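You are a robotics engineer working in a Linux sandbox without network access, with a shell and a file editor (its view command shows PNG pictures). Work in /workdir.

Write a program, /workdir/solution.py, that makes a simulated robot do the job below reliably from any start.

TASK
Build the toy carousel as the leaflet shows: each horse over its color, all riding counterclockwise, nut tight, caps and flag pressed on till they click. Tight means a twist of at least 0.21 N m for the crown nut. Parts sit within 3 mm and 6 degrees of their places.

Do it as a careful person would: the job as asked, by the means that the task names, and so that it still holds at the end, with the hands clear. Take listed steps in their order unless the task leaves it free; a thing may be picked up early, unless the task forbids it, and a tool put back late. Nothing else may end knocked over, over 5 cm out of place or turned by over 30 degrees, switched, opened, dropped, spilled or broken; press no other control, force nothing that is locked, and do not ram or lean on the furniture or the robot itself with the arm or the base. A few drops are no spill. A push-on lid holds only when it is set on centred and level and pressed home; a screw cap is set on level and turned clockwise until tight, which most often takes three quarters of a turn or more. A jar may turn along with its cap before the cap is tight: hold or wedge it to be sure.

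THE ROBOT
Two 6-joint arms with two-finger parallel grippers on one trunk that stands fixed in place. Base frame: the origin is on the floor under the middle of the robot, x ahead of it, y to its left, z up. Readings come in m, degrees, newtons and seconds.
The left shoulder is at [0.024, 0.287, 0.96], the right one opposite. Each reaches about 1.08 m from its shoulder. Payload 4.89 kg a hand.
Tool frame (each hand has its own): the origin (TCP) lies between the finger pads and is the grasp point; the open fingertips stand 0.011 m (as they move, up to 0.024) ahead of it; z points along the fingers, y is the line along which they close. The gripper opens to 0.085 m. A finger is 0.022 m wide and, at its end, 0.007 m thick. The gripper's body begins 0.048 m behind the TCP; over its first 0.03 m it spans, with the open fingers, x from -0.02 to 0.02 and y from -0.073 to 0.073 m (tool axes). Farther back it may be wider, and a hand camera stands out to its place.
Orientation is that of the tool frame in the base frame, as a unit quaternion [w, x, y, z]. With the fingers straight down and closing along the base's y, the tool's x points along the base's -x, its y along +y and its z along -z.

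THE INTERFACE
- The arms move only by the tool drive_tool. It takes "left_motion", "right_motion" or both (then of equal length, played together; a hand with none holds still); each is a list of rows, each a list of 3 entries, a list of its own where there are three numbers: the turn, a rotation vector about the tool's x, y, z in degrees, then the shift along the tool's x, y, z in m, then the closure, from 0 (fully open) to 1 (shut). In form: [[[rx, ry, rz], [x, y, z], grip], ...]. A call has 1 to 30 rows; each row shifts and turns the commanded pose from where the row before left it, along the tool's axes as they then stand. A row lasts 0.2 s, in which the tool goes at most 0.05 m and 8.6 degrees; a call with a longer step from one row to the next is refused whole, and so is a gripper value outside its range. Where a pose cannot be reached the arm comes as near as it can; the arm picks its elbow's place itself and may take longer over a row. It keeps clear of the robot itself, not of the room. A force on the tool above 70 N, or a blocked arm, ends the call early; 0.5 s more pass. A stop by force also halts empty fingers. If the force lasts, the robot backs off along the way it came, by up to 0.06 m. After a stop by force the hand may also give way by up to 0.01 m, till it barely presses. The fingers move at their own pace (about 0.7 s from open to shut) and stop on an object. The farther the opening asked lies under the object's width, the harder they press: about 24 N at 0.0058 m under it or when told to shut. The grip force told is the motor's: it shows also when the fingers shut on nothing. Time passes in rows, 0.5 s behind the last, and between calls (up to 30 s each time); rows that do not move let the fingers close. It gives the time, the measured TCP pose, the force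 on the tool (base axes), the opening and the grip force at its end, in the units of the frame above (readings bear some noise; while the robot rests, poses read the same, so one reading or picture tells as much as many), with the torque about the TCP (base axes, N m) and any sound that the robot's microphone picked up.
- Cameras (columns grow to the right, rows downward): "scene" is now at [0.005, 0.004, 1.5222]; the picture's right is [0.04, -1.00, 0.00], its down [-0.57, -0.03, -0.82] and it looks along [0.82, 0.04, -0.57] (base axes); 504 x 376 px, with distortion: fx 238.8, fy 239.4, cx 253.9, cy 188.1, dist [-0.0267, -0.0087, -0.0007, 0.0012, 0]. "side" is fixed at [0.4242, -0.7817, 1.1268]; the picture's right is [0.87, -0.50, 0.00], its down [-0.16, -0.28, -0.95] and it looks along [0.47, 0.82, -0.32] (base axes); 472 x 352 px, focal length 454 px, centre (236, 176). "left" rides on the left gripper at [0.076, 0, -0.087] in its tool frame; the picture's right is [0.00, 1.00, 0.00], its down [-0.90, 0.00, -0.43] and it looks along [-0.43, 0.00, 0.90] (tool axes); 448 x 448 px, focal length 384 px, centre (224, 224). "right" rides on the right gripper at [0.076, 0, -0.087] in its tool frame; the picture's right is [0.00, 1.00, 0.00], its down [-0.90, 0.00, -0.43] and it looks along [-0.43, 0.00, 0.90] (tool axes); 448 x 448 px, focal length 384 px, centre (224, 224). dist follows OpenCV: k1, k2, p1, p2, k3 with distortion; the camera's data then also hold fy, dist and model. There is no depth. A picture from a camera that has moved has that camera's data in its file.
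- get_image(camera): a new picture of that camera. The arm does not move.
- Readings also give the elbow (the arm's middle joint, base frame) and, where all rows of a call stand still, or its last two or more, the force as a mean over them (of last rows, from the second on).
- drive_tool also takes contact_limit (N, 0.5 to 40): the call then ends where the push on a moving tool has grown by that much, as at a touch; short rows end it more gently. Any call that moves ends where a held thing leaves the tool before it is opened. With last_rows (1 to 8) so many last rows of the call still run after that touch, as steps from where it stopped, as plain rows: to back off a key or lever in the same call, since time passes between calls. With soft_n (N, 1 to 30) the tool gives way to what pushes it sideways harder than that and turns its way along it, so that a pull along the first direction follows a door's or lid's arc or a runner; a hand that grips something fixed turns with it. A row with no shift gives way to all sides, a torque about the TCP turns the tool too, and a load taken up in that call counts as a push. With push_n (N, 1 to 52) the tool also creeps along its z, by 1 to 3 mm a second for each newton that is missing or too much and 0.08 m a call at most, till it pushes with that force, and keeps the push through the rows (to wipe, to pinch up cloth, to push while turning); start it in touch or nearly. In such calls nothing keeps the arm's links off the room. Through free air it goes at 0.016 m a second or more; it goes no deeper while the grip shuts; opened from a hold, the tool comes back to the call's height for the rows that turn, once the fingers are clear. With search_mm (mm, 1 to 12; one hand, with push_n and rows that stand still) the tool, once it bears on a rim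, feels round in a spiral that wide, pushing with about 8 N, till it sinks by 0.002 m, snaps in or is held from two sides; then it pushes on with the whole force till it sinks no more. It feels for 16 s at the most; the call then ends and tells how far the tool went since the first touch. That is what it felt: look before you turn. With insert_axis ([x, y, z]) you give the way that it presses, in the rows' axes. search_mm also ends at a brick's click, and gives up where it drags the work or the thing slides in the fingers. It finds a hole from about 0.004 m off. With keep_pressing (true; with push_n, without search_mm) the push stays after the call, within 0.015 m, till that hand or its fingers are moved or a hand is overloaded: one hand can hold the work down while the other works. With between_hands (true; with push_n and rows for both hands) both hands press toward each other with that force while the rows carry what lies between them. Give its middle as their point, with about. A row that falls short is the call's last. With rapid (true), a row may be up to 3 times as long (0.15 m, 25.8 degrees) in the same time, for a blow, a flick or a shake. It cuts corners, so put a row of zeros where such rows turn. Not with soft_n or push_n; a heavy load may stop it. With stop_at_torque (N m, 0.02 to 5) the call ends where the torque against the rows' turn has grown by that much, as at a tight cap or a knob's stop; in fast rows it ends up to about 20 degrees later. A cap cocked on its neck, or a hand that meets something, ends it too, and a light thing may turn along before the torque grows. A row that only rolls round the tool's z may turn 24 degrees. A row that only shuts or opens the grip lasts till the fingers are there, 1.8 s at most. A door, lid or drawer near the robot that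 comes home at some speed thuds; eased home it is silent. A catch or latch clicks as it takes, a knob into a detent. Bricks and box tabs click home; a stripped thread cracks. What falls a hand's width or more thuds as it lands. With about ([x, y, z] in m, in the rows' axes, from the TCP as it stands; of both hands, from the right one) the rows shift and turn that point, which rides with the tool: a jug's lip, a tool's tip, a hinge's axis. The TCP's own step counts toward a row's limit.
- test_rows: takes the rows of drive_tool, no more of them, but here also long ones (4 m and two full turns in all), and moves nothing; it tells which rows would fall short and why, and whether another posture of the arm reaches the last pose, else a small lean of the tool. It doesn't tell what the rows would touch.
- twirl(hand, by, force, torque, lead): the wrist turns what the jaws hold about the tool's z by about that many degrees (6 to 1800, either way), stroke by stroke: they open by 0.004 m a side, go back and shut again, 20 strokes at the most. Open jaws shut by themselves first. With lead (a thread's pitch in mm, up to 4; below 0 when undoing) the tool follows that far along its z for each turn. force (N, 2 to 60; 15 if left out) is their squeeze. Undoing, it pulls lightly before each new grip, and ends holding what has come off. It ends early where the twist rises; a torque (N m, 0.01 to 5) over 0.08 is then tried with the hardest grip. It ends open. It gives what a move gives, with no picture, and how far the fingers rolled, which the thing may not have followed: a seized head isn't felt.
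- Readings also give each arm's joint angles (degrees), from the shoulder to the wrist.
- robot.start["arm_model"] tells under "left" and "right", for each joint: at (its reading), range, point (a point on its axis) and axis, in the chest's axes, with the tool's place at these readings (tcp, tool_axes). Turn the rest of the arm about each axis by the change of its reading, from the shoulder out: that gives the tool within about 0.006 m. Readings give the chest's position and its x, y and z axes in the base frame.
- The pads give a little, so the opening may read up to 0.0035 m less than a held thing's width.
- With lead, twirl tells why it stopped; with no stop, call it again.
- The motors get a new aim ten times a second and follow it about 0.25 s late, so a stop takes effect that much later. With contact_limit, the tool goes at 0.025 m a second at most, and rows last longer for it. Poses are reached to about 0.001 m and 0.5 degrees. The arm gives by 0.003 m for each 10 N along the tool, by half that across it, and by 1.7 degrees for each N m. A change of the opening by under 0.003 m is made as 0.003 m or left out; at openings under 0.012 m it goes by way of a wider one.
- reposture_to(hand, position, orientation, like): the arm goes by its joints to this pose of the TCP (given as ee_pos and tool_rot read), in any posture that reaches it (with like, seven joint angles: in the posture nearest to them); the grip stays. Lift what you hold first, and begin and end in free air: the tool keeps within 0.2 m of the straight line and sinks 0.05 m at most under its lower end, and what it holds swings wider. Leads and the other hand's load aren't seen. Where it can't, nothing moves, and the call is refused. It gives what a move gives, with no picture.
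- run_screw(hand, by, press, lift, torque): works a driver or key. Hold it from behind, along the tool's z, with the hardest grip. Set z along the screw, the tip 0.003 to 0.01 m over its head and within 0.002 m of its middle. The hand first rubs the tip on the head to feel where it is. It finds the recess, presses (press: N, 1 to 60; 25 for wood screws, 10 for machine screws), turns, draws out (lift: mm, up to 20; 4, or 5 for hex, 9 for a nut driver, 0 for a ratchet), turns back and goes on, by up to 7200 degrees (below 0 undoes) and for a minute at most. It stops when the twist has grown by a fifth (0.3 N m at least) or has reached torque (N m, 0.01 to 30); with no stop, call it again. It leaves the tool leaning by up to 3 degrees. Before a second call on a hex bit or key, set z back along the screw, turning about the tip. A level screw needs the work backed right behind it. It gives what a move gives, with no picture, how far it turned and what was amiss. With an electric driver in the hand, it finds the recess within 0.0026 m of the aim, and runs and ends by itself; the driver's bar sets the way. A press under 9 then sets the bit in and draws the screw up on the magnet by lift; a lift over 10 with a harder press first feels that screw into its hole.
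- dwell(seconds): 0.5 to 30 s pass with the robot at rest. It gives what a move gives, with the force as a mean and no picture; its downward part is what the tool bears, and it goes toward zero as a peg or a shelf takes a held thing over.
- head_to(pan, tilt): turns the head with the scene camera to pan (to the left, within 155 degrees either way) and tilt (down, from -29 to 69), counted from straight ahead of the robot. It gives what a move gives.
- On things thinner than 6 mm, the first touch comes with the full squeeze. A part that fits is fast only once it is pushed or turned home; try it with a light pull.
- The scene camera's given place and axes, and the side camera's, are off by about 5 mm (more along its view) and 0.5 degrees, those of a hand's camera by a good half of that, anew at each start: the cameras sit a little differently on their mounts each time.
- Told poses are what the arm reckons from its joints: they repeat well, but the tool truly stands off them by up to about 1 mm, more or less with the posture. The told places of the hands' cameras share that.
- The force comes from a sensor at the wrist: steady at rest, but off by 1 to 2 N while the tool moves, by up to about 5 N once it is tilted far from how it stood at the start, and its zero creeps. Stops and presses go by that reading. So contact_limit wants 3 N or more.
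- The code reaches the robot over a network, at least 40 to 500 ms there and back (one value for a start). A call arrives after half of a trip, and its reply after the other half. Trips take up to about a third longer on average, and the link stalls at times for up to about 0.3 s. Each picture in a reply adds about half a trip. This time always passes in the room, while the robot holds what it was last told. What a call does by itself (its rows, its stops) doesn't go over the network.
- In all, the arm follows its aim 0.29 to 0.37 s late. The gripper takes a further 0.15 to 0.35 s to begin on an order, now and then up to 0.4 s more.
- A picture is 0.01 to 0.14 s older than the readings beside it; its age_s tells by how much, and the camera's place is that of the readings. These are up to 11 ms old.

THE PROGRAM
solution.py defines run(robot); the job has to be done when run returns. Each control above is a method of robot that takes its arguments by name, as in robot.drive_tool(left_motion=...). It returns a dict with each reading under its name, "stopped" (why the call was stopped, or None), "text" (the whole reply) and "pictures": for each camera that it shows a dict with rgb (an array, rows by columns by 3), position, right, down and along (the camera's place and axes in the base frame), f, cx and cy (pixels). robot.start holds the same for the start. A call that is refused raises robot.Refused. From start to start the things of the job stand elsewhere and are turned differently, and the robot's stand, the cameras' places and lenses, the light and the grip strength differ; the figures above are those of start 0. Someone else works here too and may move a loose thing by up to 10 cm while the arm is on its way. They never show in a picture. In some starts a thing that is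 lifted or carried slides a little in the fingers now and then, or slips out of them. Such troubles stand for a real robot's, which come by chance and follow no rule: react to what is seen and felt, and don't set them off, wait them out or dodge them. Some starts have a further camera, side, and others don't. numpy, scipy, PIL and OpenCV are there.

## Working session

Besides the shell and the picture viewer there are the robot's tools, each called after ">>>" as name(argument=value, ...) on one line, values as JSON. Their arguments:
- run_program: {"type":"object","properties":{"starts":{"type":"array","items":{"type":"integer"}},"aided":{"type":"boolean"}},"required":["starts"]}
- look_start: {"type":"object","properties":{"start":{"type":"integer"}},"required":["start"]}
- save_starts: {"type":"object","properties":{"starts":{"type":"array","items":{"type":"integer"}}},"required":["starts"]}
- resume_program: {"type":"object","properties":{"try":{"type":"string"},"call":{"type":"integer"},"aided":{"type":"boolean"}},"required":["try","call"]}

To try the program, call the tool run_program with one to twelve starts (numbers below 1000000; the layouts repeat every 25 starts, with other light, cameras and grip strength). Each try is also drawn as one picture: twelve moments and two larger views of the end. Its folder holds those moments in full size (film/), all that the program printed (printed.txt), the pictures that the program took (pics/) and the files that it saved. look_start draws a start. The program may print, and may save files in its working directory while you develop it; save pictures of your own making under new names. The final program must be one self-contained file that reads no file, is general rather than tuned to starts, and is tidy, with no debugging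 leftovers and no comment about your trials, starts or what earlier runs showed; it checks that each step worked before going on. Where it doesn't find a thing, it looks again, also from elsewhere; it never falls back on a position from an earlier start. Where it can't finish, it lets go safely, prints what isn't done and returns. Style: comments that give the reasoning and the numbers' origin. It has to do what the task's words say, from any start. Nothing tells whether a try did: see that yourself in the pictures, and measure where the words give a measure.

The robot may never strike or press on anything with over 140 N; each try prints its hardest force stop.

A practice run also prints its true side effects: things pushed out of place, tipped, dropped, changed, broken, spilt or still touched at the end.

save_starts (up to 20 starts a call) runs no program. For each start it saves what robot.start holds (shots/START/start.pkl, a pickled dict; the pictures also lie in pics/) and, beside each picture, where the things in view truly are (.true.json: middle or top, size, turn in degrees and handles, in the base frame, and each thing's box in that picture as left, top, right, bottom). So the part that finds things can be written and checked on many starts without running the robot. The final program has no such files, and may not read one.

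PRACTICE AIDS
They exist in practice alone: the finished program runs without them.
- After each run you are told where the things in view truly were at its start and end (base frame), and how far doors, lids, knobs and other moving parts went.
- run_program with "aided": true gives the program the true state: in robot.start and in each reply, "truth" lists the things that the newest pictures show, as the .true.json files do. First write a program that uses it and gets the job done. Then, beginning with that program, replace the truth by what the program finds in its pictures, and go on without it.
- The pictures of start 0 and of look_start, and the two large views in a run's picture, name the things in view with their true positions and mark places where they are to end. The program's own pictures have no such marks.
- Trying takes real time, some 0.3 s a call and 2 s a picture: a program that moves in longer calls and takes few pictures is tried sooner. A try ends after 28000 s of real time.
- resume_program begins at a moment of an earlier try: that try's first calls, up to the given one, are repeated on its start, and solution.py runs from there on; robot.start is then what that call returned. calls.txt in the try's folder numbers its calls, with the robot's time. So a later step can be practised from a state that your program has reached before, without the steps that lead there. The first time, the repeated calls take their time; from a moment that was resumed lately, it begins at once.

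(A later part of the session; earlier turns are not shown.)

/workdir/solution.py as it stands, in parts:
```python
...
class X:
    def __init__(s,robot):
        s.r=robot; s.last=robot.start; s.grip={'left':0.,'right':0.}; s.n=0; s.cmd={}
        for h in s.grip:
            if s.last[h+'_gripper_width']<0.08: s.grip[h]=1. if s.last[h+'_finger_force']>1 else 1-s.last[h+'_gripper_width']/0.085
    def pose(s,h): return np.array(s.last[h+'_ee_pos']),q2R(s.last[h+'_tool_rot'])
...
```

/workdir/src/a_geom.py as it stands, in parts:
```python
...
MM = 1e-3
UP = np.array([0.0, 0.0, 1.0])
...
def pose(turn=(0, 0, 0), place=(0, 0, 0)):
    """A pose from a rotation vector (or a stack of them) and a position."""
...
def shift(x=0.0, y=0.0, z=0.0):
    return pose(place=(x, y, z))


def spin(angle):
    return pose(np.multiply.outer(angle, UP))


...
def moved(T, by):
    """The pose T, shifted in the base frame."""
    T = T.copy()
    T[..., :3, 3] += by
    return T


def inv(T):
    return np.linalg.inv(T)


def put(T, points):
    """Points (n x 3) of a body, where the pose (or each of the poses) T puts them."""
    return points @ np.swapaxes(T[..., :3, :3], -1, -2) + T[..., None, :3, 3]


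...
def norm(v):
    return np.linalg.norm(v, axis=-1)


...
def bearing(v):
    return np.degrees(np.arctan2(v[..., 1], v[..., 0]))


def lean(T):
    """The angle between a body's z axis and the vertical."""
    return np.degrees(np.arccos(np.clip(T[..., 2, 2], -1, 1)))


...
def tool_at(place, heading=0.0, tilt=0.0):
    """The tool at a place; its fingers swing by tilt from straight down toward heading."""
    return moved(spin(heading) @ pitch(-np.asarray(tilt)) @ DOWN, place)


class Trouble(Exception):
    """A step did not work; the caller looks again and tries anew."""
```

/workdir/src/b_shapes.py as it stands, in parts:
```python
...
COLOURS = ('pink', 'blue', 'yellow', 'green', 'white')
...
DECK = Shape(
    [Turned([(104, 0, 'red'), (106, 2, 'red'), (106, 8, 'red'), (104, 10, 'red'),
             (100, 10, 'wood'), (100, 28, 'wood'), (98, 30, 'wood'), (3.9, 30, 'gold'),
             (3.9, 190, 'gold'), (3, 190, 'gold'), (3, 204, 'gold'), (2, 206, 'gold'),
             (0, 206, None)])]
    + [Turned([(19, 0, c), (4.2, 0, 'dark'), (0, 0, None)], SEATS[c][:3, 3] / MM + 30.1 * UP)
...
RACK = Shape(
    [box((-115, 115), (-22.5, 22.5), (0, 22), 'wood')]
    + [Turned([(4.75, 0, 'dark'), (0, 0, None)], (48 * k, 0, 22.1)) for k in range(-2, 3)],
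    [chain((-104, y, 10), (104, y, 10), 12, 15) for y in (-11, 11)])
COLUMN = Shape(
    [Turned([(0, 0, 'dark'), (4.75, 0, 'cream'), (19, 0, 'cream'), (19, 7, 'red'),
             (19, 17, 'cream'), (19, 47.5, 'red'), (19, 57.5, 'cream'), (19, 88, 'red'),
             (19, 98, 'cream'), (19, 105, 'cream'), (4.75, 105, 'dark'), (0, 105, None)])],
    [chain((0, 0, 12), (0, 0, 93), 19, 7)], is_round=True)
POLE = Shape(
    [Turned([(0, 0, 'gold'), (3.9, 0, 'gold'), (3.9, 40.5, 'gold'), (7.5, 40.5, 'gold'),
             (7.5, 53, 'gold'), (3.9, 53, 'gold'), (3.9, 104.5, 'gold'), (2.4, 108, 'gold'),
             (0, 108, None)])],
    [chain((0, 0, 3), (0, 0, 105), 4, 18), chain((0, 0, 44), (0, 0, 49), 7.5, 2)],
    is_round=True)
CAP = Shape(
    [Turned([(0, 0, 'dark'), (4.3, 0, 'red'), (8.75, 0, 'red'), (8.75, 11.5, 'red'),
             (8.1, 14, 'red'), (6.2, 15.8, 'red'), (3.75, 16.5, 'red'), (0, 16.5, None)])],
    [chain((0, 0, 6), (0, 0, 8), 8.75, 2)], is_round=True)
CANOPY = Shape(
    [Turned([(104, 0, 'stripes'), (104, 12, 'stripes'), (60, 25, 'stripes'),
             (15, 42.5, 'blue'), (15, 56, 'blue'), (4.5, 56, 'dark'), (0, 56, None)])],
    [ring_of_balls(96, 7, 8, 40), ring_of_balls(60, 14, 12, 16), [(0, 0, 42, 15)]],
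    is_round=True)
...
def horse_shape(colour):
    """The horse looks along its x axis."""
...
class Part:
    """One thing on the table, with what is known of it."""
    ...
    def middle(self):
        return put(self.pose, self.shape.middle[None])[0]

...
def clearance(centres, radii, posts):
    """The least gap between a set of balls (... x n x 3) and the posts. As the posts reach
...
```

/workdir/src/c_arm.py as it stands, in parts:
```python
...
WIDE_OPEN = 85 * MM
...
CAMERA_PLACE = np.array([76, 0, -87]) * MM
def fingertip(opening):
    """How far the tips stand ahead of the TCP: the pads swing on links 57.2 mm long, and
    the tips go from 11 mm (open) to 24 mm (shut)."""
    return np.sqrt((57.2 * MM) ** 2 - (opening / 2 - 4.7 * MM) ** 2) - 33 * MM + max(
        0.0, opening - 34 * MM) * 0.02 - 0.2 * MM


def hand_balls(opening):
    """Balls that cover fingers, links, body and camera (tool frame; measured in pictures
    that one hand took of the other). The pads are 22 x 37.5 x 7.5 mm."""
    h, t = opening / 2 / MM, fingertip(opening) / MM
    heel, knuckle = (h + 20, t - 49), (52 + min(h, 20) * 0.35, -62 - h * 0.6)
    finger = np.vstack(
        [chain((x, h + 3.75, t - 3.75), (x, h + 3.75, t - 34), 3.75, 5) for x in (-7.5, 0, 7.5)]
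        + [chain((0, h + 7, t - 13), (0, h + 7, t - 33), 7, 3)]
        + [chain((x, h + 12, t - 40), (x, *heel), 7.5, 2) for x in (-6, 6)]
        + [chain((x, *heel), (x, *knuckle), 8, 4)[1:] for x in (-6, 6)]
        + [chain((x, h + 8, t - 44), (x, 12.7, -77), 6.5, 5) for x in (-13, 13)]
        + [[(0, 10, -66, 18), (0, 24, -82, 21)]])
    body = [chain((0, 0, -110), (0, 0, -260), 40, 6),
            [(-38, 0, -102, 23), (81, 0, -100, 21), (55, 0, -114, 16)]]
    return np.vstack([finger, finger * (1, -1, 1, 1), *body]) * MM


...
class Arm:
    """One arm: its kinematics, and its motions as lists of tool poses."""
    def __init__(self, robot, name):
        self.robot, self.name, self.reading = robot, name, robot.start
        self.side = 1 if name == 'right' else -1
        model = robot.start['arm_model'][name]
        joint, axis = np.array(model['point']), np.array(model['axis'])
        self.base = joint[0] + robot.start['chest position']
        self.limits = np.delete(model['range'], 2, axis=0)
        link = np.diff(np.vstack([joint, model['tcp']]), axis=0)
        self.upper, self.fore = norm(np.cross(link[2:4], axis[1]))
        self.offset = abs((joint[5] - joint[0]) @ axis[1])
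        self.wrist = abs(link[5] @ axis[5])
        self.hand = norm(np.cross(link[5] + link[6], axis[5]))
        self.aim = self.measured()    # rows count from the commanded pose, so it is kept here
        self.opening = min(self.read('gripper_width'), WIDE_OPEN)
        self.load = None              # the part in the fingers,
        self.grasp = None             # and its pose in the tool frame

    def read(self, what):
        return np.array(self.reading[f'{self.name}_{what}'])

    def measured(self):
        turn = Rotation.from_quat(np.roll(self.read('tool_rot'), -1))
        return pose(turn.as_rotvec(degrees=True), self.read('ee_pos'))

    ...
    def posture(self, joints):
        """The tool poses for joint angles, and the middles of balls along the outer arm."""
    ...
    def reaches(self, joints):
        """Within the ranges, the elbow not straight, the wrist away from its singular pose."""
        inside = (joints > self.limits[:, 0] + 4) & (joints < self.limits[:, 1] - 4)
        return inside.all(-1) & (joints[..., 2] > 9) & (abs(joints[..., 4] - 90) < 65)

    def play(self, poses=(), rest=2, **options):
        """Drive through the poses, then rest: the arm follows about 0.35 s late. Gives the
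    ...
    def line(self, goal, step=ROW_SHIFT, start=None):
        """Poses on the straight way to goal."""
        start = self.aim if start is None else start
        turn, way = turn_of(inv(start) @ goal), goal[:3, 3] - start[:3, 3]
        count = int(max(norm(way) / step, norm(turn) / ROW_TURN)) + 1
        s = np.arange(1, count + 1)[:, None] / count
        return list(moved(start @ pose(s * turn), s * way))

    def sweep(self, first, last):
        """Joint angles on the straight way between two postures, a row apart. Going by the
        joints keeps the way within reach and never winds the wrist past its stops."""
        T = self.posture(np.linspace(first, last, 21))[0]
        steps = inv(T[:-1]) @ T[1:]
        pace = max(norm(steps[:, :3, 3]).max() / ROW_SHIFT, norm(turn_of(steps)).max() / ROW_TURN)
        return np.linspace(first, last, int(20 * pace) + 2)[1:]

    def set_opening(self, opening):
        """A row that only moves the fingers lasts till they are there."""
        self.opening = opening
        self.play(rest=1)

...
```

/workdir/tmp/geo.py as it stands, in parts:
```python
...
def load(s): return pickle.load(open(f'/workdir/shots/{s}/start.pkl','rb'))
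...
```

```bash
cd /workdir/src && cat > e_plan.py <<'E'


# ---------------------------------------------------------------------------------------
# Planning: which hand takes a part how, and by which way it goes.
# ---------------------------------------------------------------------------------------

# Where the pads may meet each kind of part (mm): the point, the part's width there, the
# turn of the closing line about the bore, and how far the tips may go past the point.
# A horse is taken by its flanks; by chest and tail only when it lies on its side.
HOLDS = {
    'column': [((0, 0, 94), 38, 0, (10,))],
    'pole': [((0, 0, 97), 7.8, 0, (9, 5))],
    'horse': [((0, 0, 30), 16, 0, (8,)), ((-2, 0, 15), 60, 90, (8, 4))],
    'cap': [((0, 0, 7.5), 17.5, 0, (5, 3.5, 2))],
    'canopy': [((0, 0, 52), 30, 0, (5, 3))],
    'nut': [((0, 0, 7.5), 28, 0, (5, 3.5, 2))],
    'flag': [((0, 0, 9), 21, 0, (6, 4, 2.5))],
    'deck': [((0, 0, 75), 7.8, 0, (10,))],
}
ROOM = 14 * MM          # the fingers go down this much wider than the part,
RELEASE = 9 * MM        # and let go by this much
STEEPEST = 56           # degrees from straight down; beyond it the wrist nears the table
HEADINGS = np.arange(0, 360, 10.0)


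class Move:
    """One carry: the arm, its tool pose at the pick, and the part's pose afterwards."""

    def __init__(self, cost, arm, pick, width, to):
        self.cost, self.arm, self.pick, self.width, self.to = cost, arm, pick, width, to


def grasps(kind):
    """Yields, for each hold and each pitch about the closing line, the part's width and
    tool poses in the part's frame with their costs, the fullest contact first."""
    for point, width, turn, depths in HOLDS[kind]:
        for angle in np.arange(-175, 181, 7.5) + 2.5:
            ways = sorted((abs(x) / 12 + (depths[0] - d) / 4 + turn / 90, x, d)
                          for x in (0, -3, 3, -6, 6) for d in depths)
            cost, x, depth = np.array(ways).T
            on_pad = np.c_[x * MM, 0 * x, fingertip(width * MM) - depth * MM]
            yield width * MM, tool_at(np.array(point) * MM, turn, angle) @ pose(place=-on_pad), cost


def level_spins(T, part, turn):
    """Turns about the bore by which a part at T can be taken with a level closing line."""
    if part.kind == 'horse':
        return np.array([0.0, 180.0])
    if abs(T[2, 2]) > 0.9:
        return HEADINGS
    return bearing(T[2, :2]) - turn + np.array([0.0, 180.0])


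class Planner:
    def __init__(self, arms, parts):
        self.arms, self.parts = arms, parts
        self.table = None       # the height of its top
        self.outline = None     # its outline, as far as it was seen

    def posts(self, *without):
        held = [arm.load for arm in self.arms]
        return np.vstack([np.zeros((0, 4))] + [
            p.posts() for p in self.parts if p.pose is not None and p not in (*without, *held)])

    def gaps(self, arm, joints, balls, posts):
        """The least gap to things and to the table, for each posture."""
        T, links = arm.posture(joints)
        centres = np.concatenate([put(T, balls[:, :3]), links], -2)
        radii = np.r_[balls[:, 3], np.full(links.shape[-2], 0.07)]
        return clearance(centres, radii, posts), (centres[..., 2] - radii).min(-1) - self.table

    def rate(self, arm, T, openings, posts, rise=0.0):
        """The cost of tool poses: inf where the arm can't stand there or rise from there."""
        joints, above = arm.joints(T), arm.joints(moved(T, rise * UP))
        tilt = 180 - lean(T)
        # The other arm waits beyond 0.45 m on its own side, and a wall may be near.
        wrist = -arm.side * (T[:, 1, 3] - arm.hand * T[:, 1, 2])
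        fine = (arm.reaches(joints) & arm.reaches(above) & (tilt < STEEPEST)
                & (abs(joints[:, 5] - above[:, 5]) < 90) & (wrist > -0.28) & (wrist < 0.72))
        cost = np.full(len(T), np.inf)
        if fine.any():
            balls = np.vstack([hand_balls(w) for w in openings])
            gap, floor = self.gaps(arm, joints[fine], balls, posts)
            elbow = np.minimum(joints[fine, 2], above[fine, 2] + 5)
            # A camera on the upper side of a leaning hand sees little past the held part.
            cost[fine] = np.where(
                (gap > 1.5 * MM) & (floor > 1.2 * MM),
                (tilt[fine] / 35) ** 2 + 2 * np.maximum(T[fine, 2, 0], 0)
                + (np.maximum(32 - elbow, 0) / 14) ** 2 + (np.maximum(9 - gap / MM, 0) / 4) ** 2
                + (joints[fine, 5] / 200) ** 2 + np.maximum(-wrist[fine], 0) * 3, np.inf)
        return cost

    def carry(self, part, start, to, rise, arms=None):
        """The best way to take a part from the pose start to the pose to in one grasp.
        rise is how far above its new place it has to come in."""
        others = self.posts(part)
        ghost = Part(part.kind, part.shape, part.colour)
        ghost.pose = start
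        around = np.vstack([others, ghost.posts()])
        best = None
        for width, holds, costs in grasps(part.kind):
            turn = bearing(holds[0, :2, 1]) - 90
            picks = start @ spin(level_spins(start, part, turn))
            places = to @ spin(level_spins(to, part, turn))
            pads = hand_balls(width)[:15]
            for one, other in ([(slice(k, k + 1),) * 2 for k in (0, 1)] if part.kind == 'horse'
                               else [(a, b) for a in halves(picks) for b in halves(places)]):
                ends = np.array([picks[one][0], places[other][0]])[:, None] @ holds
                if lean(ends).min() < 180 - STEEPEST or abs(ends[..., 2, 1]).max() > 0.15:
                    continue
                # The pads must stay off the table; small parts may be let go 3 mm high.
                low = (put(ends, pads[:, :3])[..., 2] - pads[:, 3]).min(-1) - self.table
                fit = np.flatnonzero((low[0] > 1.8 * MM) & (low[1] > -1.2 * MM))
                if not len(fit):
                    continue
                hold, raised = holds[fit[0]], max(1.8 * MM - low[1, fit[0]], 0) * UP
                for arm in arms or self.arms:
                    a = self.rate(arm, picks[one] @ hold, (width + ROOM,), around, 0.05)
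                    if a.min() + costs[fit[0]] >= (best.cost if best else np.inf):
                        continue
                    b = self.rate(arm, moved(places[other], raised) @ hold,
                                  (width, width + RELEASE), others, rise)
                    cost = a.min() + 1.5 * b.min() + costs[fit[0]]
                    if cost < (best.cost if best else np.inf):
                        best = Move(cost, arm, picks[one][a.argmin()] @ hold, width,
                                    moved(to, raised))
        return best


def halves(poses):
    """A lying part's two spins are grasps of different tilt; a standing one's are alike."""
    return [slice(None)] if len(poses) > 2 else [slice(0, 1), slice(1, 2)]
E
cd /workdir; cat > tmp/lay.py <<'E'
import pickle,json,types,numpy as np
def truth_of(s):
    seen={}
    for c in('scene','side','left','right'):
        try: t=json.load(open(f'/workdir/shots/{s}/pics/000_{c}.true.json'))
        except FileNotFoundError: continue
        if isinstance(t,dict): t=t.get('things',t)
        for a in t: seen.setdefault((a['name'],tuple(a['centre'])),a)
    return list(seen.values())
def layout(G,s,T=None):
    T=T or truth_of(s); Part,spin,moved=G['Part'],G['spin'],G['moved']; parts=[]; hc=iter(G['COLOURS'])
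    for a in T:
        n=a['name']; P=moved(spin(a['yaw']),np.r_[a['centre'][:2],a['foot_top_z'][0]])
        if 'deck' in n: p=Part('deck',G['DECK'],'wood')
        elif 'column' in n: p=Part('column',G['COLUMN'],'cream')
        elif 'canopy' in n: p=Part('canopy',G['CANOPY'],'stripes')
        elif 'cap' in n: p=Part('cap',G['CAP'],'red')
        elif 'pole' in n: p=Part('pole',G['POLE'],'gold')
        elif 'horse' in n: c=next(hc); p=Part('horse',G['horse_shape'](c),c,c+' horse'); P=P@G['shift'](-0.001)
        else: print('?',n); continue
        p.pose=P; parts.append(p)
    po=np.array([p.pose[:3,3] for p in parts if p.kind=='pole']); r=Part('rack',G['RACK'],'wood'); d=po[np.argmax(po[:,1])]-po[np.argmin(po[:,1])]
    r.pose=moved(spin(G['bearing'](d)),np.r_[po.mean(0)[:2],0.74]); parts.append(r)
    return parts
def robot(s): return types.SimpleNamespace(start=pickle.load(open(f'/workdir/shots/{s}/start.pkl','rb')))
E
cat > tmp/feas.py <<'E'
import sys,time; sys.path.insert(0,'tmp'); import lay
exec(''.join(open(f'src/{f}.py').read() for f in('a_geom','b_shapes','c_arm','e_plan')))
dx=float(sys.argv[1])
for s in range(25):
    r=lay.robot(s); arms=[Arm(r,'left'),Arm(r,'right')]; parts=lay.layout(globals(),s); P=Planner(arms,parts); P.table=0.74
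    K=lambda k:[p for p in parts if p.kind==k]; deck=K('deck')[0]; deck.pose=moved(deck.pose,(dx,0,0)); D=deck.pose; out=[]; t0=time.time()
    def do(p,to,rise):
        m=P.carry(p,p.pose,to,rise); p.pose=to
        out.append('  --  ' if m is None else f'{m.arm.name[0]}{m.cost:.0f}/{np.sign(-m.pick[2,0])*(180-lean(m.pick)):.0f}'.ljust(6))
    do(K('column')[0],D@shift(z=.03),.19); out.append('|')
    for c,p in zip(COLOURS,K('pole')): do(p,D@SEATS[c]@shift(z=.01),.035)
    out.append('|')
    for p in K('horse'): do(p,D@SEATS[p.colour]@shift(z=.044)@spin(90),.085)
    out.append('|')
    for c,p in zip(COLOURS,K('cap')): do(p,D@SEATS[c]@shift(z=.1095),.03)
    out.append('|')
    do(K('canopy')[0],D@shift(z=.124),.095)
    print(f'{s:2d}',' '.join(out),f'{time.time()-t0:.1f}s')
E
python tmp/feas.py 0
```

```text
 0 l1/22  | r1/7   r0/7   r0/7   r3/15  r1/7   | l4/15  l3/15  r4/15    --   r5/8   | r2/8   r5/38  r2/8   | l0/0   3.9s
 1 l1/22  | r1/15  r1/7   r1/0   r0/0   r0/0   | l4/0   r8/30  r4/15  r4/0   r3/15  | r3/15  l2/7   r2/8   | l0/0   3.5s
 2 l1/22  | r0/7   r1/15  r3/22  r1/7   r0/0   | r4/15  r6/22  l6/22  r4/15  r4/15  | r2/8   r3/15  r4/22  | l0/8   3.3s
 3 l1/22  | r1/15  r0/7   r1/15  r4/22  r1/7   | l3/15  l3/15  l4/15    --   r4/15  | l2/0   r2/8   l2/8   | l0/0   3.8s
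 4 l1/22  | r0/0   r0/0   r0/0   r1/15  r0/8   | r4/15  r3/15  r4/15    --     --   | r2/8   r2/0   r2/8   | l1/15  3.1s
 5 l1/23  | r0/7   r0/7   r1/15  r0/7   r0/7   | r4/15  r4/15  l4/15  r4/15  r4/15  | r2/8   r2/15  r3/15  | l0/8   3.1s
 6 r1/22  | r0/0   r0/0   r0/7   r1/15  r0/0   | r4/15  r4/0   r4/15    --   r4/15  | r2/8   r2/8   r2/8   | l1/8   3.1s
 7 l1/23  | r0/0   r0/8   r1/15  r2/15  r1/15  | r4/15  r3/15  r4/15    --   r4/15  | r2/8   r2/8   r2/15  | l1/7   3.1s
 8 l1/22  | r1/15  r2/15  r1/8   r0/0   r0/0   | l4/15  l5/0   r4/15  r4/15  r4/15  | r3/15  r4/23  r2/8   | l0/0   3.5s
 9 l1/22  | r1/7   r0/0   r0/8   r3/15  r1/8   | r5/15  r4/0   r4/15    --   l4/15  | r5/30  r2/8   r2/8   | l0/0   3.1s
10 l1/23  | r0/8   r0/8   r0/8   r1/15  r1/15  | r4/15  r4/15  r4/15    --   r4/15  | r2/8   r2/0   r2/8   | l0/8   3.3s
11 l1/22  | r1/15  r1/15  r0/8   r0/8   r0/0   | r4/15  r3/15  r4/15    --   r4/15  | r2/8   r4/30  r2/0   | l0/8   2.8s
12 r1/22  | r0/7   r0/7   r0/7   r0/8   r1/15  | r3/15  r4/15  r4/15  r3/15    --   | r2/8   r2/8   r2/0   | l2/23  2.8s
13 r1/22  | r0/0   r0/0   r1/15  r1/15  r0/7   | r4/15  r3/15  r4/15    --   r3/15  | r2/8   r2/8   r2/15  | l1/15  3.0s
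14 l1/23  | l1/22  l2/30  r1/8   r1/8   r1/15  | l4/15  l5/-8  r4/15  r4/0   r3/15  | l2/8   l3/15  r2/7   | l0/0   3.5s
15 l1/22  | r1/15  r1/15  r0/7   r0/0   r0/0   | r5/22  r5/15  r3/15  r4/15  r4/15  | r2/15  l3/15  r2/8   | l1/15  3.5s
16 l1/22  | r0/0   r1/8   r1/15  r1/0   r0/0   | l4/15  r4/15    --   r4/15  r4/15  | r2/8   l2/8   r3/15  | l0/0   3.3s
17 l1/22  | r2/30  r1/22  r1/15  r0/7   r0/0   | r5/15  r4/15  r3/15  r4/15  r3/15  | r2/0   r2/8   r2/8   | l1/8   3.1s
18 l1/22  | r1/15  r0/8   r1/15  r4/22  r1/8   | r4/15  r4/0   r5/15  l7/8   r4/15  | r2/7   l2/0   r3/15  | l0/0   3.4s
19 l1/22  | r1/8   r0/0   r0/8   r2/15  r1/8   | r4/15  r4/15  r4/15    --   r4/15  | r2/7   l2/8   r2/8   | l0/0   3.3s
20 l1/22  | r1/8   r0/0   r1/15  r6/45  r2/23  | r4/15  l4/15  r4/15    --   r5/22  | r2/8   r2/0   l2/15  | l0/7   3.5s
21 l1/23  | r1/8   r0/8   r0/8   r3/15  r1/8   | r4/15  r4/0   r4/15    --   r4/15  | r2/7   l2/8   r2/15  | l0/0   3.6s
22 l1/23  | r1/15  r1/15  r1/15    --   r1/15  | l4/15  r4/0   r4/15    --   r4/15  | r2/8   r2/0   r3/15  | l0/8   3.2s
23 r1/23  | r0/8   r0/8   r1/15  r1/15  r1/22  | r3/15  r5/-15 r4/15  r4/15  r4/15  | r2/8   r2/15  r2/7   | l2/23  3.0s
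24 l1/22  | r1/7   r0/7   r1/15  l12/52 r1/15  | l4/15  l3/15  r3/15    --   r4/15  | l2/8   l2/8   r2/15  | l0/0   3.4s
```

```bash
cd /workdir; cat > tmp/feas2.py <<'E'
import sys,time; sys.path.insert(0,'tmp'); import lay
exec(''.join(open(f'src/{f}.py').read() for f in('a_geom','b_shapes','c_arm','e_plan')))
# place-only feasibility for horses, best elbow margin
for dx in (0,-0.02,-0.04):
  print('dx',dx)
  for s in range(25):
    r=lay.robot(s); arms=[Arm(r,'left'),Arm(r,'right')]; parts=lay.layout(globals(),s); P=Planner(arms,parts); P.table=0.74
    K=lambda k:[p for p in parts if p.kind==k]; deck=K('deck')[0]; deck.pose=moved(deck.pose,(dx,0,0)); D=deck.pose; out=[]
    K('column')[0].pose=D@shift(z=.03)
    for c,p in zip(COLOURS,K('pole')): p.pose=D@SEATS[c]@shift(z=.01)
    for p in K('horse'): p.pose=D@SEATS[p.colour]@shift(z=.044)@spin(90)
    for p in K('horse'):
        H=np.array([h[0] for w,h,c in grasps('horse') if w<0.02]); T=np.vstack([p.pose@H,p.pose@spin(180)@H])
        o=[P.rate(a,T,(0.016,0.025),P.posts(p),0.085).min() for a in arms]
        if o[1]>7: out.append(f'{p.colour}@{bearing((D@SEATS[p.colour])[:2,0]):.0f} l{o[0]:.1f} r{o[1]:.1f}')
    print(s,D[:2,3].round(3),out)
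E
python tmp/feas2.py
```

```text
dx 0
0 [0.801 0.078] ['green@34 l2.0 rinf']
1 [0.785 0.063] []
2 [0.848 0.044] ['yellow@54 l1.9 rinf']
3 [0.807 0.089] ['green@50 l1.9 rinf']
4 [ 0.843 -0.028] ['green@16 l2.7 rinf']
5 [ 0.824 -0.011] []
6 [ 0.834 -0.021] ['green@40 l1.9 rinf']
7 [0.85  0.014] ['green@48 l1.9 rinf']
8 [0.815 0.079] []
9 [0.817 0.058] ['green@32 l2.0 rinf']
10 [0.814 0.021] ['green@33 l1.9 rinf']
11 [ 0.807 -0.024] ['green@34 l1.9 rinf']
12 [ 0.871 -0.097] ['white@16 l5.1 rinf']
13 [ 0.866 -0.039] ['green@47 l1.9 rinf']
14 [0.84  0.098] ['pink@13 l2.0 rinf']
15 [ 0.859 -0.056] []
16 [0.793 0.064] []
17 [ 0.783 -0.066] []
18 [0.825 0.083] ['green@46 l1.9 rinf']
19 [0.817 0.051] ['green@31 l2.0 rinf']
20 [0.849 0.065] ['green@18 l2.0 rinf']
21 [0.816 0.059] ['green@35 l1.9 rinf']
22 [0.837 0.077] ['green@40 l1.9 rinf']
23 [ 0.861 -0.117] []
24 [0.812 0.1  ] ['green@36 l2.0 rinf']
dx -0.02
0 [0.781 0.078] ['green@34 l2.0 rinf']
1 [0.765 0.063] []
2 [0.828 0.044] ['yellow@54 l1.9 rinf']
3 [0.787 0.089] ['green@50 l1.9 rinf']
4 [ 0.823 -0.028] ['green@16 l2.1 rinf']
5 [ 0.804 -0.011] []
6 [ 0.814 -0.021] []
7 [0.83  0.014] ['green@48 l1.9 rinf']
8 [0.795 0.079] []
9 [0.797 0.058] ['green@32 l2.0 rinf']
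10 [0.794 0.021] ['green@33 l1.9 rinf']
11 [ 0.787 -0.024] []
12 [ 0.851 -0.097] ['white@16 l4.3 rinf']
13 [ 0.846 -0.039] []
14 [0.82  0.098] ['pink@13 l2.0 rinf']
15 [ 0.839 -0.056] []
16 [0.773 0.064] []
17 [ 0.763 -0.066] []
18 [0.805 0.083] ['green@46 l1.9 rinf']
19 [0.797 0.051] ['green@31 l2.0 rinf']
20 [0.829 0.065] ['green@18 l2.0 rinf']
21 [0.796 0.059] ['green@35 l1.9 rinf']
22 [0.817 0.077] ['green@40 l1.9 rinf']
23 [ 0.841 -0.117] []
24 [0.792 0.1  ] ['green@36 l2.0 rinf']
dx -0.04
0 [0.761 0.078] ['green@34 l2.0 rinf']
1 [0.745 0.063] []
2 [0.808 0.044] []
3 [0.767 0.089] ['green@50 l1.9 rinf']
4 [ 0.803 -0.028] []
5 [ 0.784 -0.011] []
6 [ 0.794 -0.021] []
7 [0.81  0.014] []
8 [0.775 0.079] []
9 [0.777 0.058] ['green@32 l2.0 rinf']
10 [0.774 0.021] ['green@33 l1.9 rinf']
11 [ 0.767 -0.024] []
12 [ 0.831 -0.097] []
13 [ 0.826 -0.039] []
14 [0.8   0.098] ['pink@13 l2.0 rinf']
15 [ 0.819 -0.056] []
16 [0.753 0.064] []
17 [ 0.743 -0.066] []
18 [0.785 0.083] ['green@46 l1.9 rinf']
19 [0.777 0.051] ['green@31 l2.0 rinf']
20 [0.809 0.065] ['green@18 l2.0 rinf']
21 [0.776 0.059] ['green@35 l1.9 rinf']
22 [0.797 0.077] ['green@40 l1.9 rinf']
23 [ 0.821 -0.117] []
24 [0.772 0.1  ] ['green@36 l2.0 rinf']
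```

```bash
cd /workdir; df -h /workdir | tail -1; cat >> src/e_plan.py <<'E'
E
python - <<'E'
s=open('/workdir/src/e_plan.py').read()
add='''
    def climb(self, arm, T, height):
        """Postures that raise the tool: straight up as far as the arm reaches, and from
        there by the shoulder alone, which swings it up and a little back."""
        count = int(np.ceil(height / 0.03))
        joints = arm.joints(moved(np.repeat(T[None], count + 1, 0),
                                  np.linspace(0, height, count + 1)[:, None] * UP))
        for i in range(1, count + 1):
            if not arm.reaches(joints[i]) or abs(joints[i] - joints[i - 1]).max() > 30:
                swing = np.degrees(height / count / (arm.upper + arm.fore))
                joints[i] = joints[i - 1] - swing * np.array([0, 1, 0, 1, 0, 0])
        return joints

    def route(self, arm, goal, opening):
        """Tool poses to goal: up, across and down, no higher than it takes to pass
        everything by 12 mm. What slips out of the fingers then doesn't fall far."""
        balls = [hand_balls(arm.opening), hand_balls(opening)]
        if arm.load:
            load = arm.load.shape.balls
            balls.append(np.c_[put(arm.grasp, load[:, :3]), load[:, 3]])
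        balls, posts = np.vstack(balls), self.posts()
        if np.isnan(arm.joints(np.array([arm.aim, goal]))).any():
            raise Trouble('out of reach')
        heights = (0, 0.02, 0.045, 0.075, 0.11, 0.15, 0.2, 0.26)
        for first, last in sorted(((a, b) for a in heights for b in heights), key=sum):
            up, down = self.climb(arm, arm.aim, first), self.climb(arm, goal, last)[::-1]
            ends = self.gaps(arm, np.array([up[-1], down[0]]), balls, posts)
            if np.min(ends) < 12 * MM:
                continue
            across = arm.sweep(up[-1], down[0])
            way = np.linspace(up[-1], down[0], 3 * len(across) + 1)
            if np.min(self.gaps(arm, way, balls, posts)) < 12 * MM:
                continue
            # A row of rest at each corner keeps the lagging arm from cutting it.
            poses = [arm.aim]
            for joints in [*up[1:], *up[1:][-1:], *across, *down[:-1][:1], *down[1:]]:
                poses += arm.line(arm.posture(joints)[0], start=poses[-1])
            return poses[1:]
        raise Trouble('no free way')


def halves('''
s=s.replace('''

def halves(''',add,1)
open('/workdir/src/e_plan.py','w').write(s)
E
cat > dev/e6.py <<'E'

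import pickle
CAM_ALONG=np.array([-0.4304,0,0.9026])
def viewpoint(target,dist,heading,tilt):
    T=tool_at((0,0,0),heading,tilt); R=T[:3,:3]
    return moved(T,np.array(target)-R@CAM_ALONG*dist-R@CAMERA_PLACE)
def run(robot):
    arms=[Arm(robot,'left'),Arm(robot,'right')]; L,R=arms
    log=[]; seen={}
    def note(t):
        for a in t or []: seen[(a['name'],tuple(a['centre']))]=a
    def pic(arm,tag,**kw):
        r=robot.get_image(camera=arm.name); p=dict(r['pictures'][arm.name]); p['png']=cv2.imencode('.png',p.pop('rgb')[:,:,::-1])[1]
        log.append(dict(tag=tag,arm=arm.name,pic=p,truth=r.get('truth'),tool=arm.measured(),aim=arm.aim,width=float(arm.read('gripper_width')),time=arm.reading['time_s'],**kw))
        pickle.dump(log,open('log.pkl','wb')); return r.get('truth') or []
    truth=robot.start['truth']
    parts=[]; hc=iter(COLOURS); idx={}
    def tp(a): return moved(spin(a['yaw']),np.r_[a['centre'][:2],a['foot_top_z'][0]])
    for i,a in enumerate(truth):
        n=a['name']; P=tp(a)
        if 'deck' in n: p=Part('deck',DECK,'wood')
        elif 'column' in n: p=Part('column',COLUMN,'cream')
        elif 'canopy' in n: p=Part('canopy',CANOPY,'stripes')
        elif 'cap' in n: p=Part('cap',CAP,'red')
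        elif 'pole' in n: p=Part('pole',POLE,'gold')
        elif 'horse' in n: c=next(hc); p=Part('horse',horse_shape(c),c,c+' horse'); P=P@shift(-0.001)
        else: continue
        p.pose=P; p.tn=n; parts.append(p)
    K=lambda k:[p for p in parts if p.kind==k]
    print({k:len(K(k)) for k in('deck','column','pole','horse','cap','canopy')})
    po=np.array([p.pose[:3,3] for p in K('pole')]); r=Part('rack',RACK,'wood'); d=po[np.argmax(po[:,1])]-po[np.argmin(po[:,1])]
    r.pose=moved(spin(bearing(d)),np.r_[po.mean(0)[:2],0.74]); parts.append(r)
    P=Planner(arms,parts); P.table=0.74; deck=K('deck')[0]
    def go(arm,T,opening=None):
        opening=arm.opening if opening is None else opening
        way=P.route(arm,T,opening); arm.opening=opening; s=arm.play(way)
        if s: print('STOP',s,arm.reading['text'][-300:],arm.reading['time_s'])
        return s
    def park(arm): go(arm,tool_at((0.48,-0.52*arm.side,1.04)),WIDE_OPEN)
    def mine(p,t,near):
        c=[a for a in t if a['name']==p.tn]
        return min(c,key=lambda a:norm(np.array(a['centre'])-near)) if c else None
    park(R)
    for arm in arms:
        s=-arm.side
        for x,y,z,h,t in [(0.66,0.44,1.06,0,0),(0.66,0.14,1.06,0,0),(0.82,0.15,1.05,-10,8),(0.83,0.42,1.05,10,8)][:3+(s<0)]:
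            go(arm,tool_at((x,s*y,z),h*s,t)); pic(arm,'survey')
        b=bearing(deck.pose[:3,3]-arm.base)
        for h,t in[(-80,0),(-45,25),(0,35),(45,25),(80,0),(0,0)]:
            for dist in(0.29,0.32,0.35):
                T=viewpoint(deck.pose[:3,3]+0.03*UP,dist,b+h,t)
                if np.isfinite(P.rate(arm,T[None],(0.085,),P.posts()+[0,0,0.01,0.01])[0]): go(arm,T); pic(arm,'deck'); break
            else: print('skip',arm.name,h,t)
        park(arm)
    last=None
    todo=K('column')+K('horse')[:3]+K('pole')[1:2]+K('cap')[:2]+K('canopy')
    for p in todo:
      for attempt in range(3):
        m=P.carry(p,p.pose,p.pose,0.05)
        if m is None: print('no plan',p.name); break
        arm=m.arm
        if last not in(None,arm): park(last)
        last=arm
        def shifted(t):
            a=mine(p,t,p.middle())
            if a is None: return False
            n=tp(a)@shift(-0.001*(p.kind=='horse'))
            if norm(n[:2,3]-p.pose[:2,3])>0.003: print('MOVED',p.name,p.pose[:3,3].round(3),a,arm.reading['time_s']); p.pose=n; return True
        go(arm,moved(m.pick,0.06*UP),m.width+ROOM)
        if shifted(pic(arm,'pre',part=p.name)): robot.dwell(seconds=2); shifted(pic(arm,'pre',part=p.name)); continue
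        arm.aim=arm.measured(); s=arm.play(arm.line(m.pick,0.015))
        if s: print('STOP',s)
        if shifted(pic(arm,'at',part=p.name)): arm.play(arm.line(moved(arm.aim,0.06*UP))); continue
        arm.set_opening(0); arm.load=p; arm.grasp=inv(arm.measured())@p.pose; at=arm.aim
        def report(tag):
            t=pic(arm,tag,part=p.name,grasp=arm.grasp); T=arm.measured()@arm.grasp; c=put(T,p.shape.middle[None])[0]; a=mine(p,t,c)
            e=None if a is None else ((np.array(a['centre'])-c)/MM).round(1)
            odd=a is None or norm(e)>2.5 or abs(a['tilt']-lean(T))>1.5
            print('ODD' if odd else '   ',p.name,tag,'t',arm.reading['time_s'],'w',arm.read('gripper_width'),'ff',arm.read('finger_force'),e,a and a['tilt'],round(lean(T),1),[l for l in arm.reading['text'].split('\n') if 'heard' in l])
            return a
        report('closed')
        def lost(s):
            if not s and arm.read('gripper_width')>m.width-0.005: return False
            print('LOST',p.name,s,arm.reading['text']); robot.dwell(seconds=2); print([a for a in pic(arm,'lost',part=p.name) if a['name']==p.tn]); arm.load=None; c=arm.measured()[:3,3]; p.pose=None
            for h in(-40,0,40):
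                try: go(arm,viewpoint((c[0],c[1],0.74),0.33,bearing(c-arm.base)+h,5),WIDE_OPEN); print([a for a in pic(arm,'lost',part=p.name) if a['name']==p.tn])
                except Trouble as e: print(e)
            return True
        s=arm.play(arm.line(moved(arm.aim,0.05*UP),0.025))
        if lost(s): break
        report('lifted')
        T=moved(at,np.r_[0.68-at[0,3],-0.1*arm.side-at[1,3],0.13]) if p.kind!='canopy' else moved(at,(-0.05,0,0.2))
        if lost(go(arm,T)): break
        report('carried')
        if lost(go(arm,moved(at,0.04*UP))): break
        a=report('back')
        s=arm.play(arm.line(moved(at,-0.001*UP),0.004),contact_limit=4); print('   set',s and 'contact',((arm.measured()[:3,3]-at[:3,3])/MM).round(1))
        arm.set_opening(m.width+RELEASE); arm.load=None
        arm.play(arm.line(moved(arm.aim,0.06*UP))); a=mine(p,pic(arm,'after',part=p.name),p.middle()); print('   after',a and (a['centre'],a['tilt']))
        break
E
cat > build.sh <<'E'
#!/bin/sh
# usage: build.sh files... -> solution.py
cd /workdir; cat "$@" > solution.py; python -m pyflakes solution.py 2>/dev/null; python -c "import ast;ast.parse(open('solution.py').read())"; wc -l solution.py
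E
chmod +x build.sh; ./build.sh src/a_geom.py src/b_shapes.py src/c_arm.py src/e_plan.py dev/e6.py
cat > tmp/mock0.py <<'E'
import sys,os; sys.path.insert(0,'/workdir/tmp'); import lay
exec(open('/workdir/solution.py').read())
os.makedirs('/workdir/tmp/m',exist_ok=True); os.chdir('/workdir/tmp/m')
class Mock:
    def __init__(s,n):
        s.start=lay.robot(n).start; s.start['truth']=lay.truth_of(n); s.r=dict(s.start); s.T={h:Arm(s,h).aim for h in('left','right')}; s.rows=0
    def drive_tool(s,**k):
        for h in s.T:
            for t,p,g in k.get(h+'_motion',[]):
                assert norm(np.array(t))<8.6 and norm(np.array(p))<0.05
                s.T[h]=s.T[h]@pose(t,p); s.r['time_s']+=0.2; s.r[h+'_gripper_width']=max(0.04,0.085*(1-g))
            s.r[h+'_ee_pos']=s.T[h][:3,3]; s.r[h+'_tool_rot']=np.roll(Rotation.from_matrix(s.T[h][:3,:3]).as_quat(),1)
        s.r['time_s']+=0.7; return dict(s.r)
    def get_image(s,camera): return dict(pictures=s.start['pictures'],truth=s.start['truth'])
    def dwell(s,seconds): return s.r
import time;t=time.time(); m=Mock(int(sys.argv[1])); run(m); print(m.r['time_s'],time.time()-t)
E
python tmp/mock0.py 1 | grep -v -e ODD -e '^   ' | cut -c1-200; python tmp/mock0.py 12 | grep -v -e ODD -e '^   '| cut -c1-200
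```

```text
/dev/vda        252G  1.6G   80G   2% /
767 solution.py
{'deck': 1, 'column': 1, 'pole': 5, 'horse': 5, 'cap': 3, 'canopy': 1}
no plan blue horse
194.49999999999807 3.821169137954712
{'deck': 1, 'column': 1, 'pole': 5, 'horse': 5, 'cap': 3, 'canopy': 1}
skip left -80 0
skip left 80 0
skip left 0 0
208.79999999999748 4.683982849121094
```

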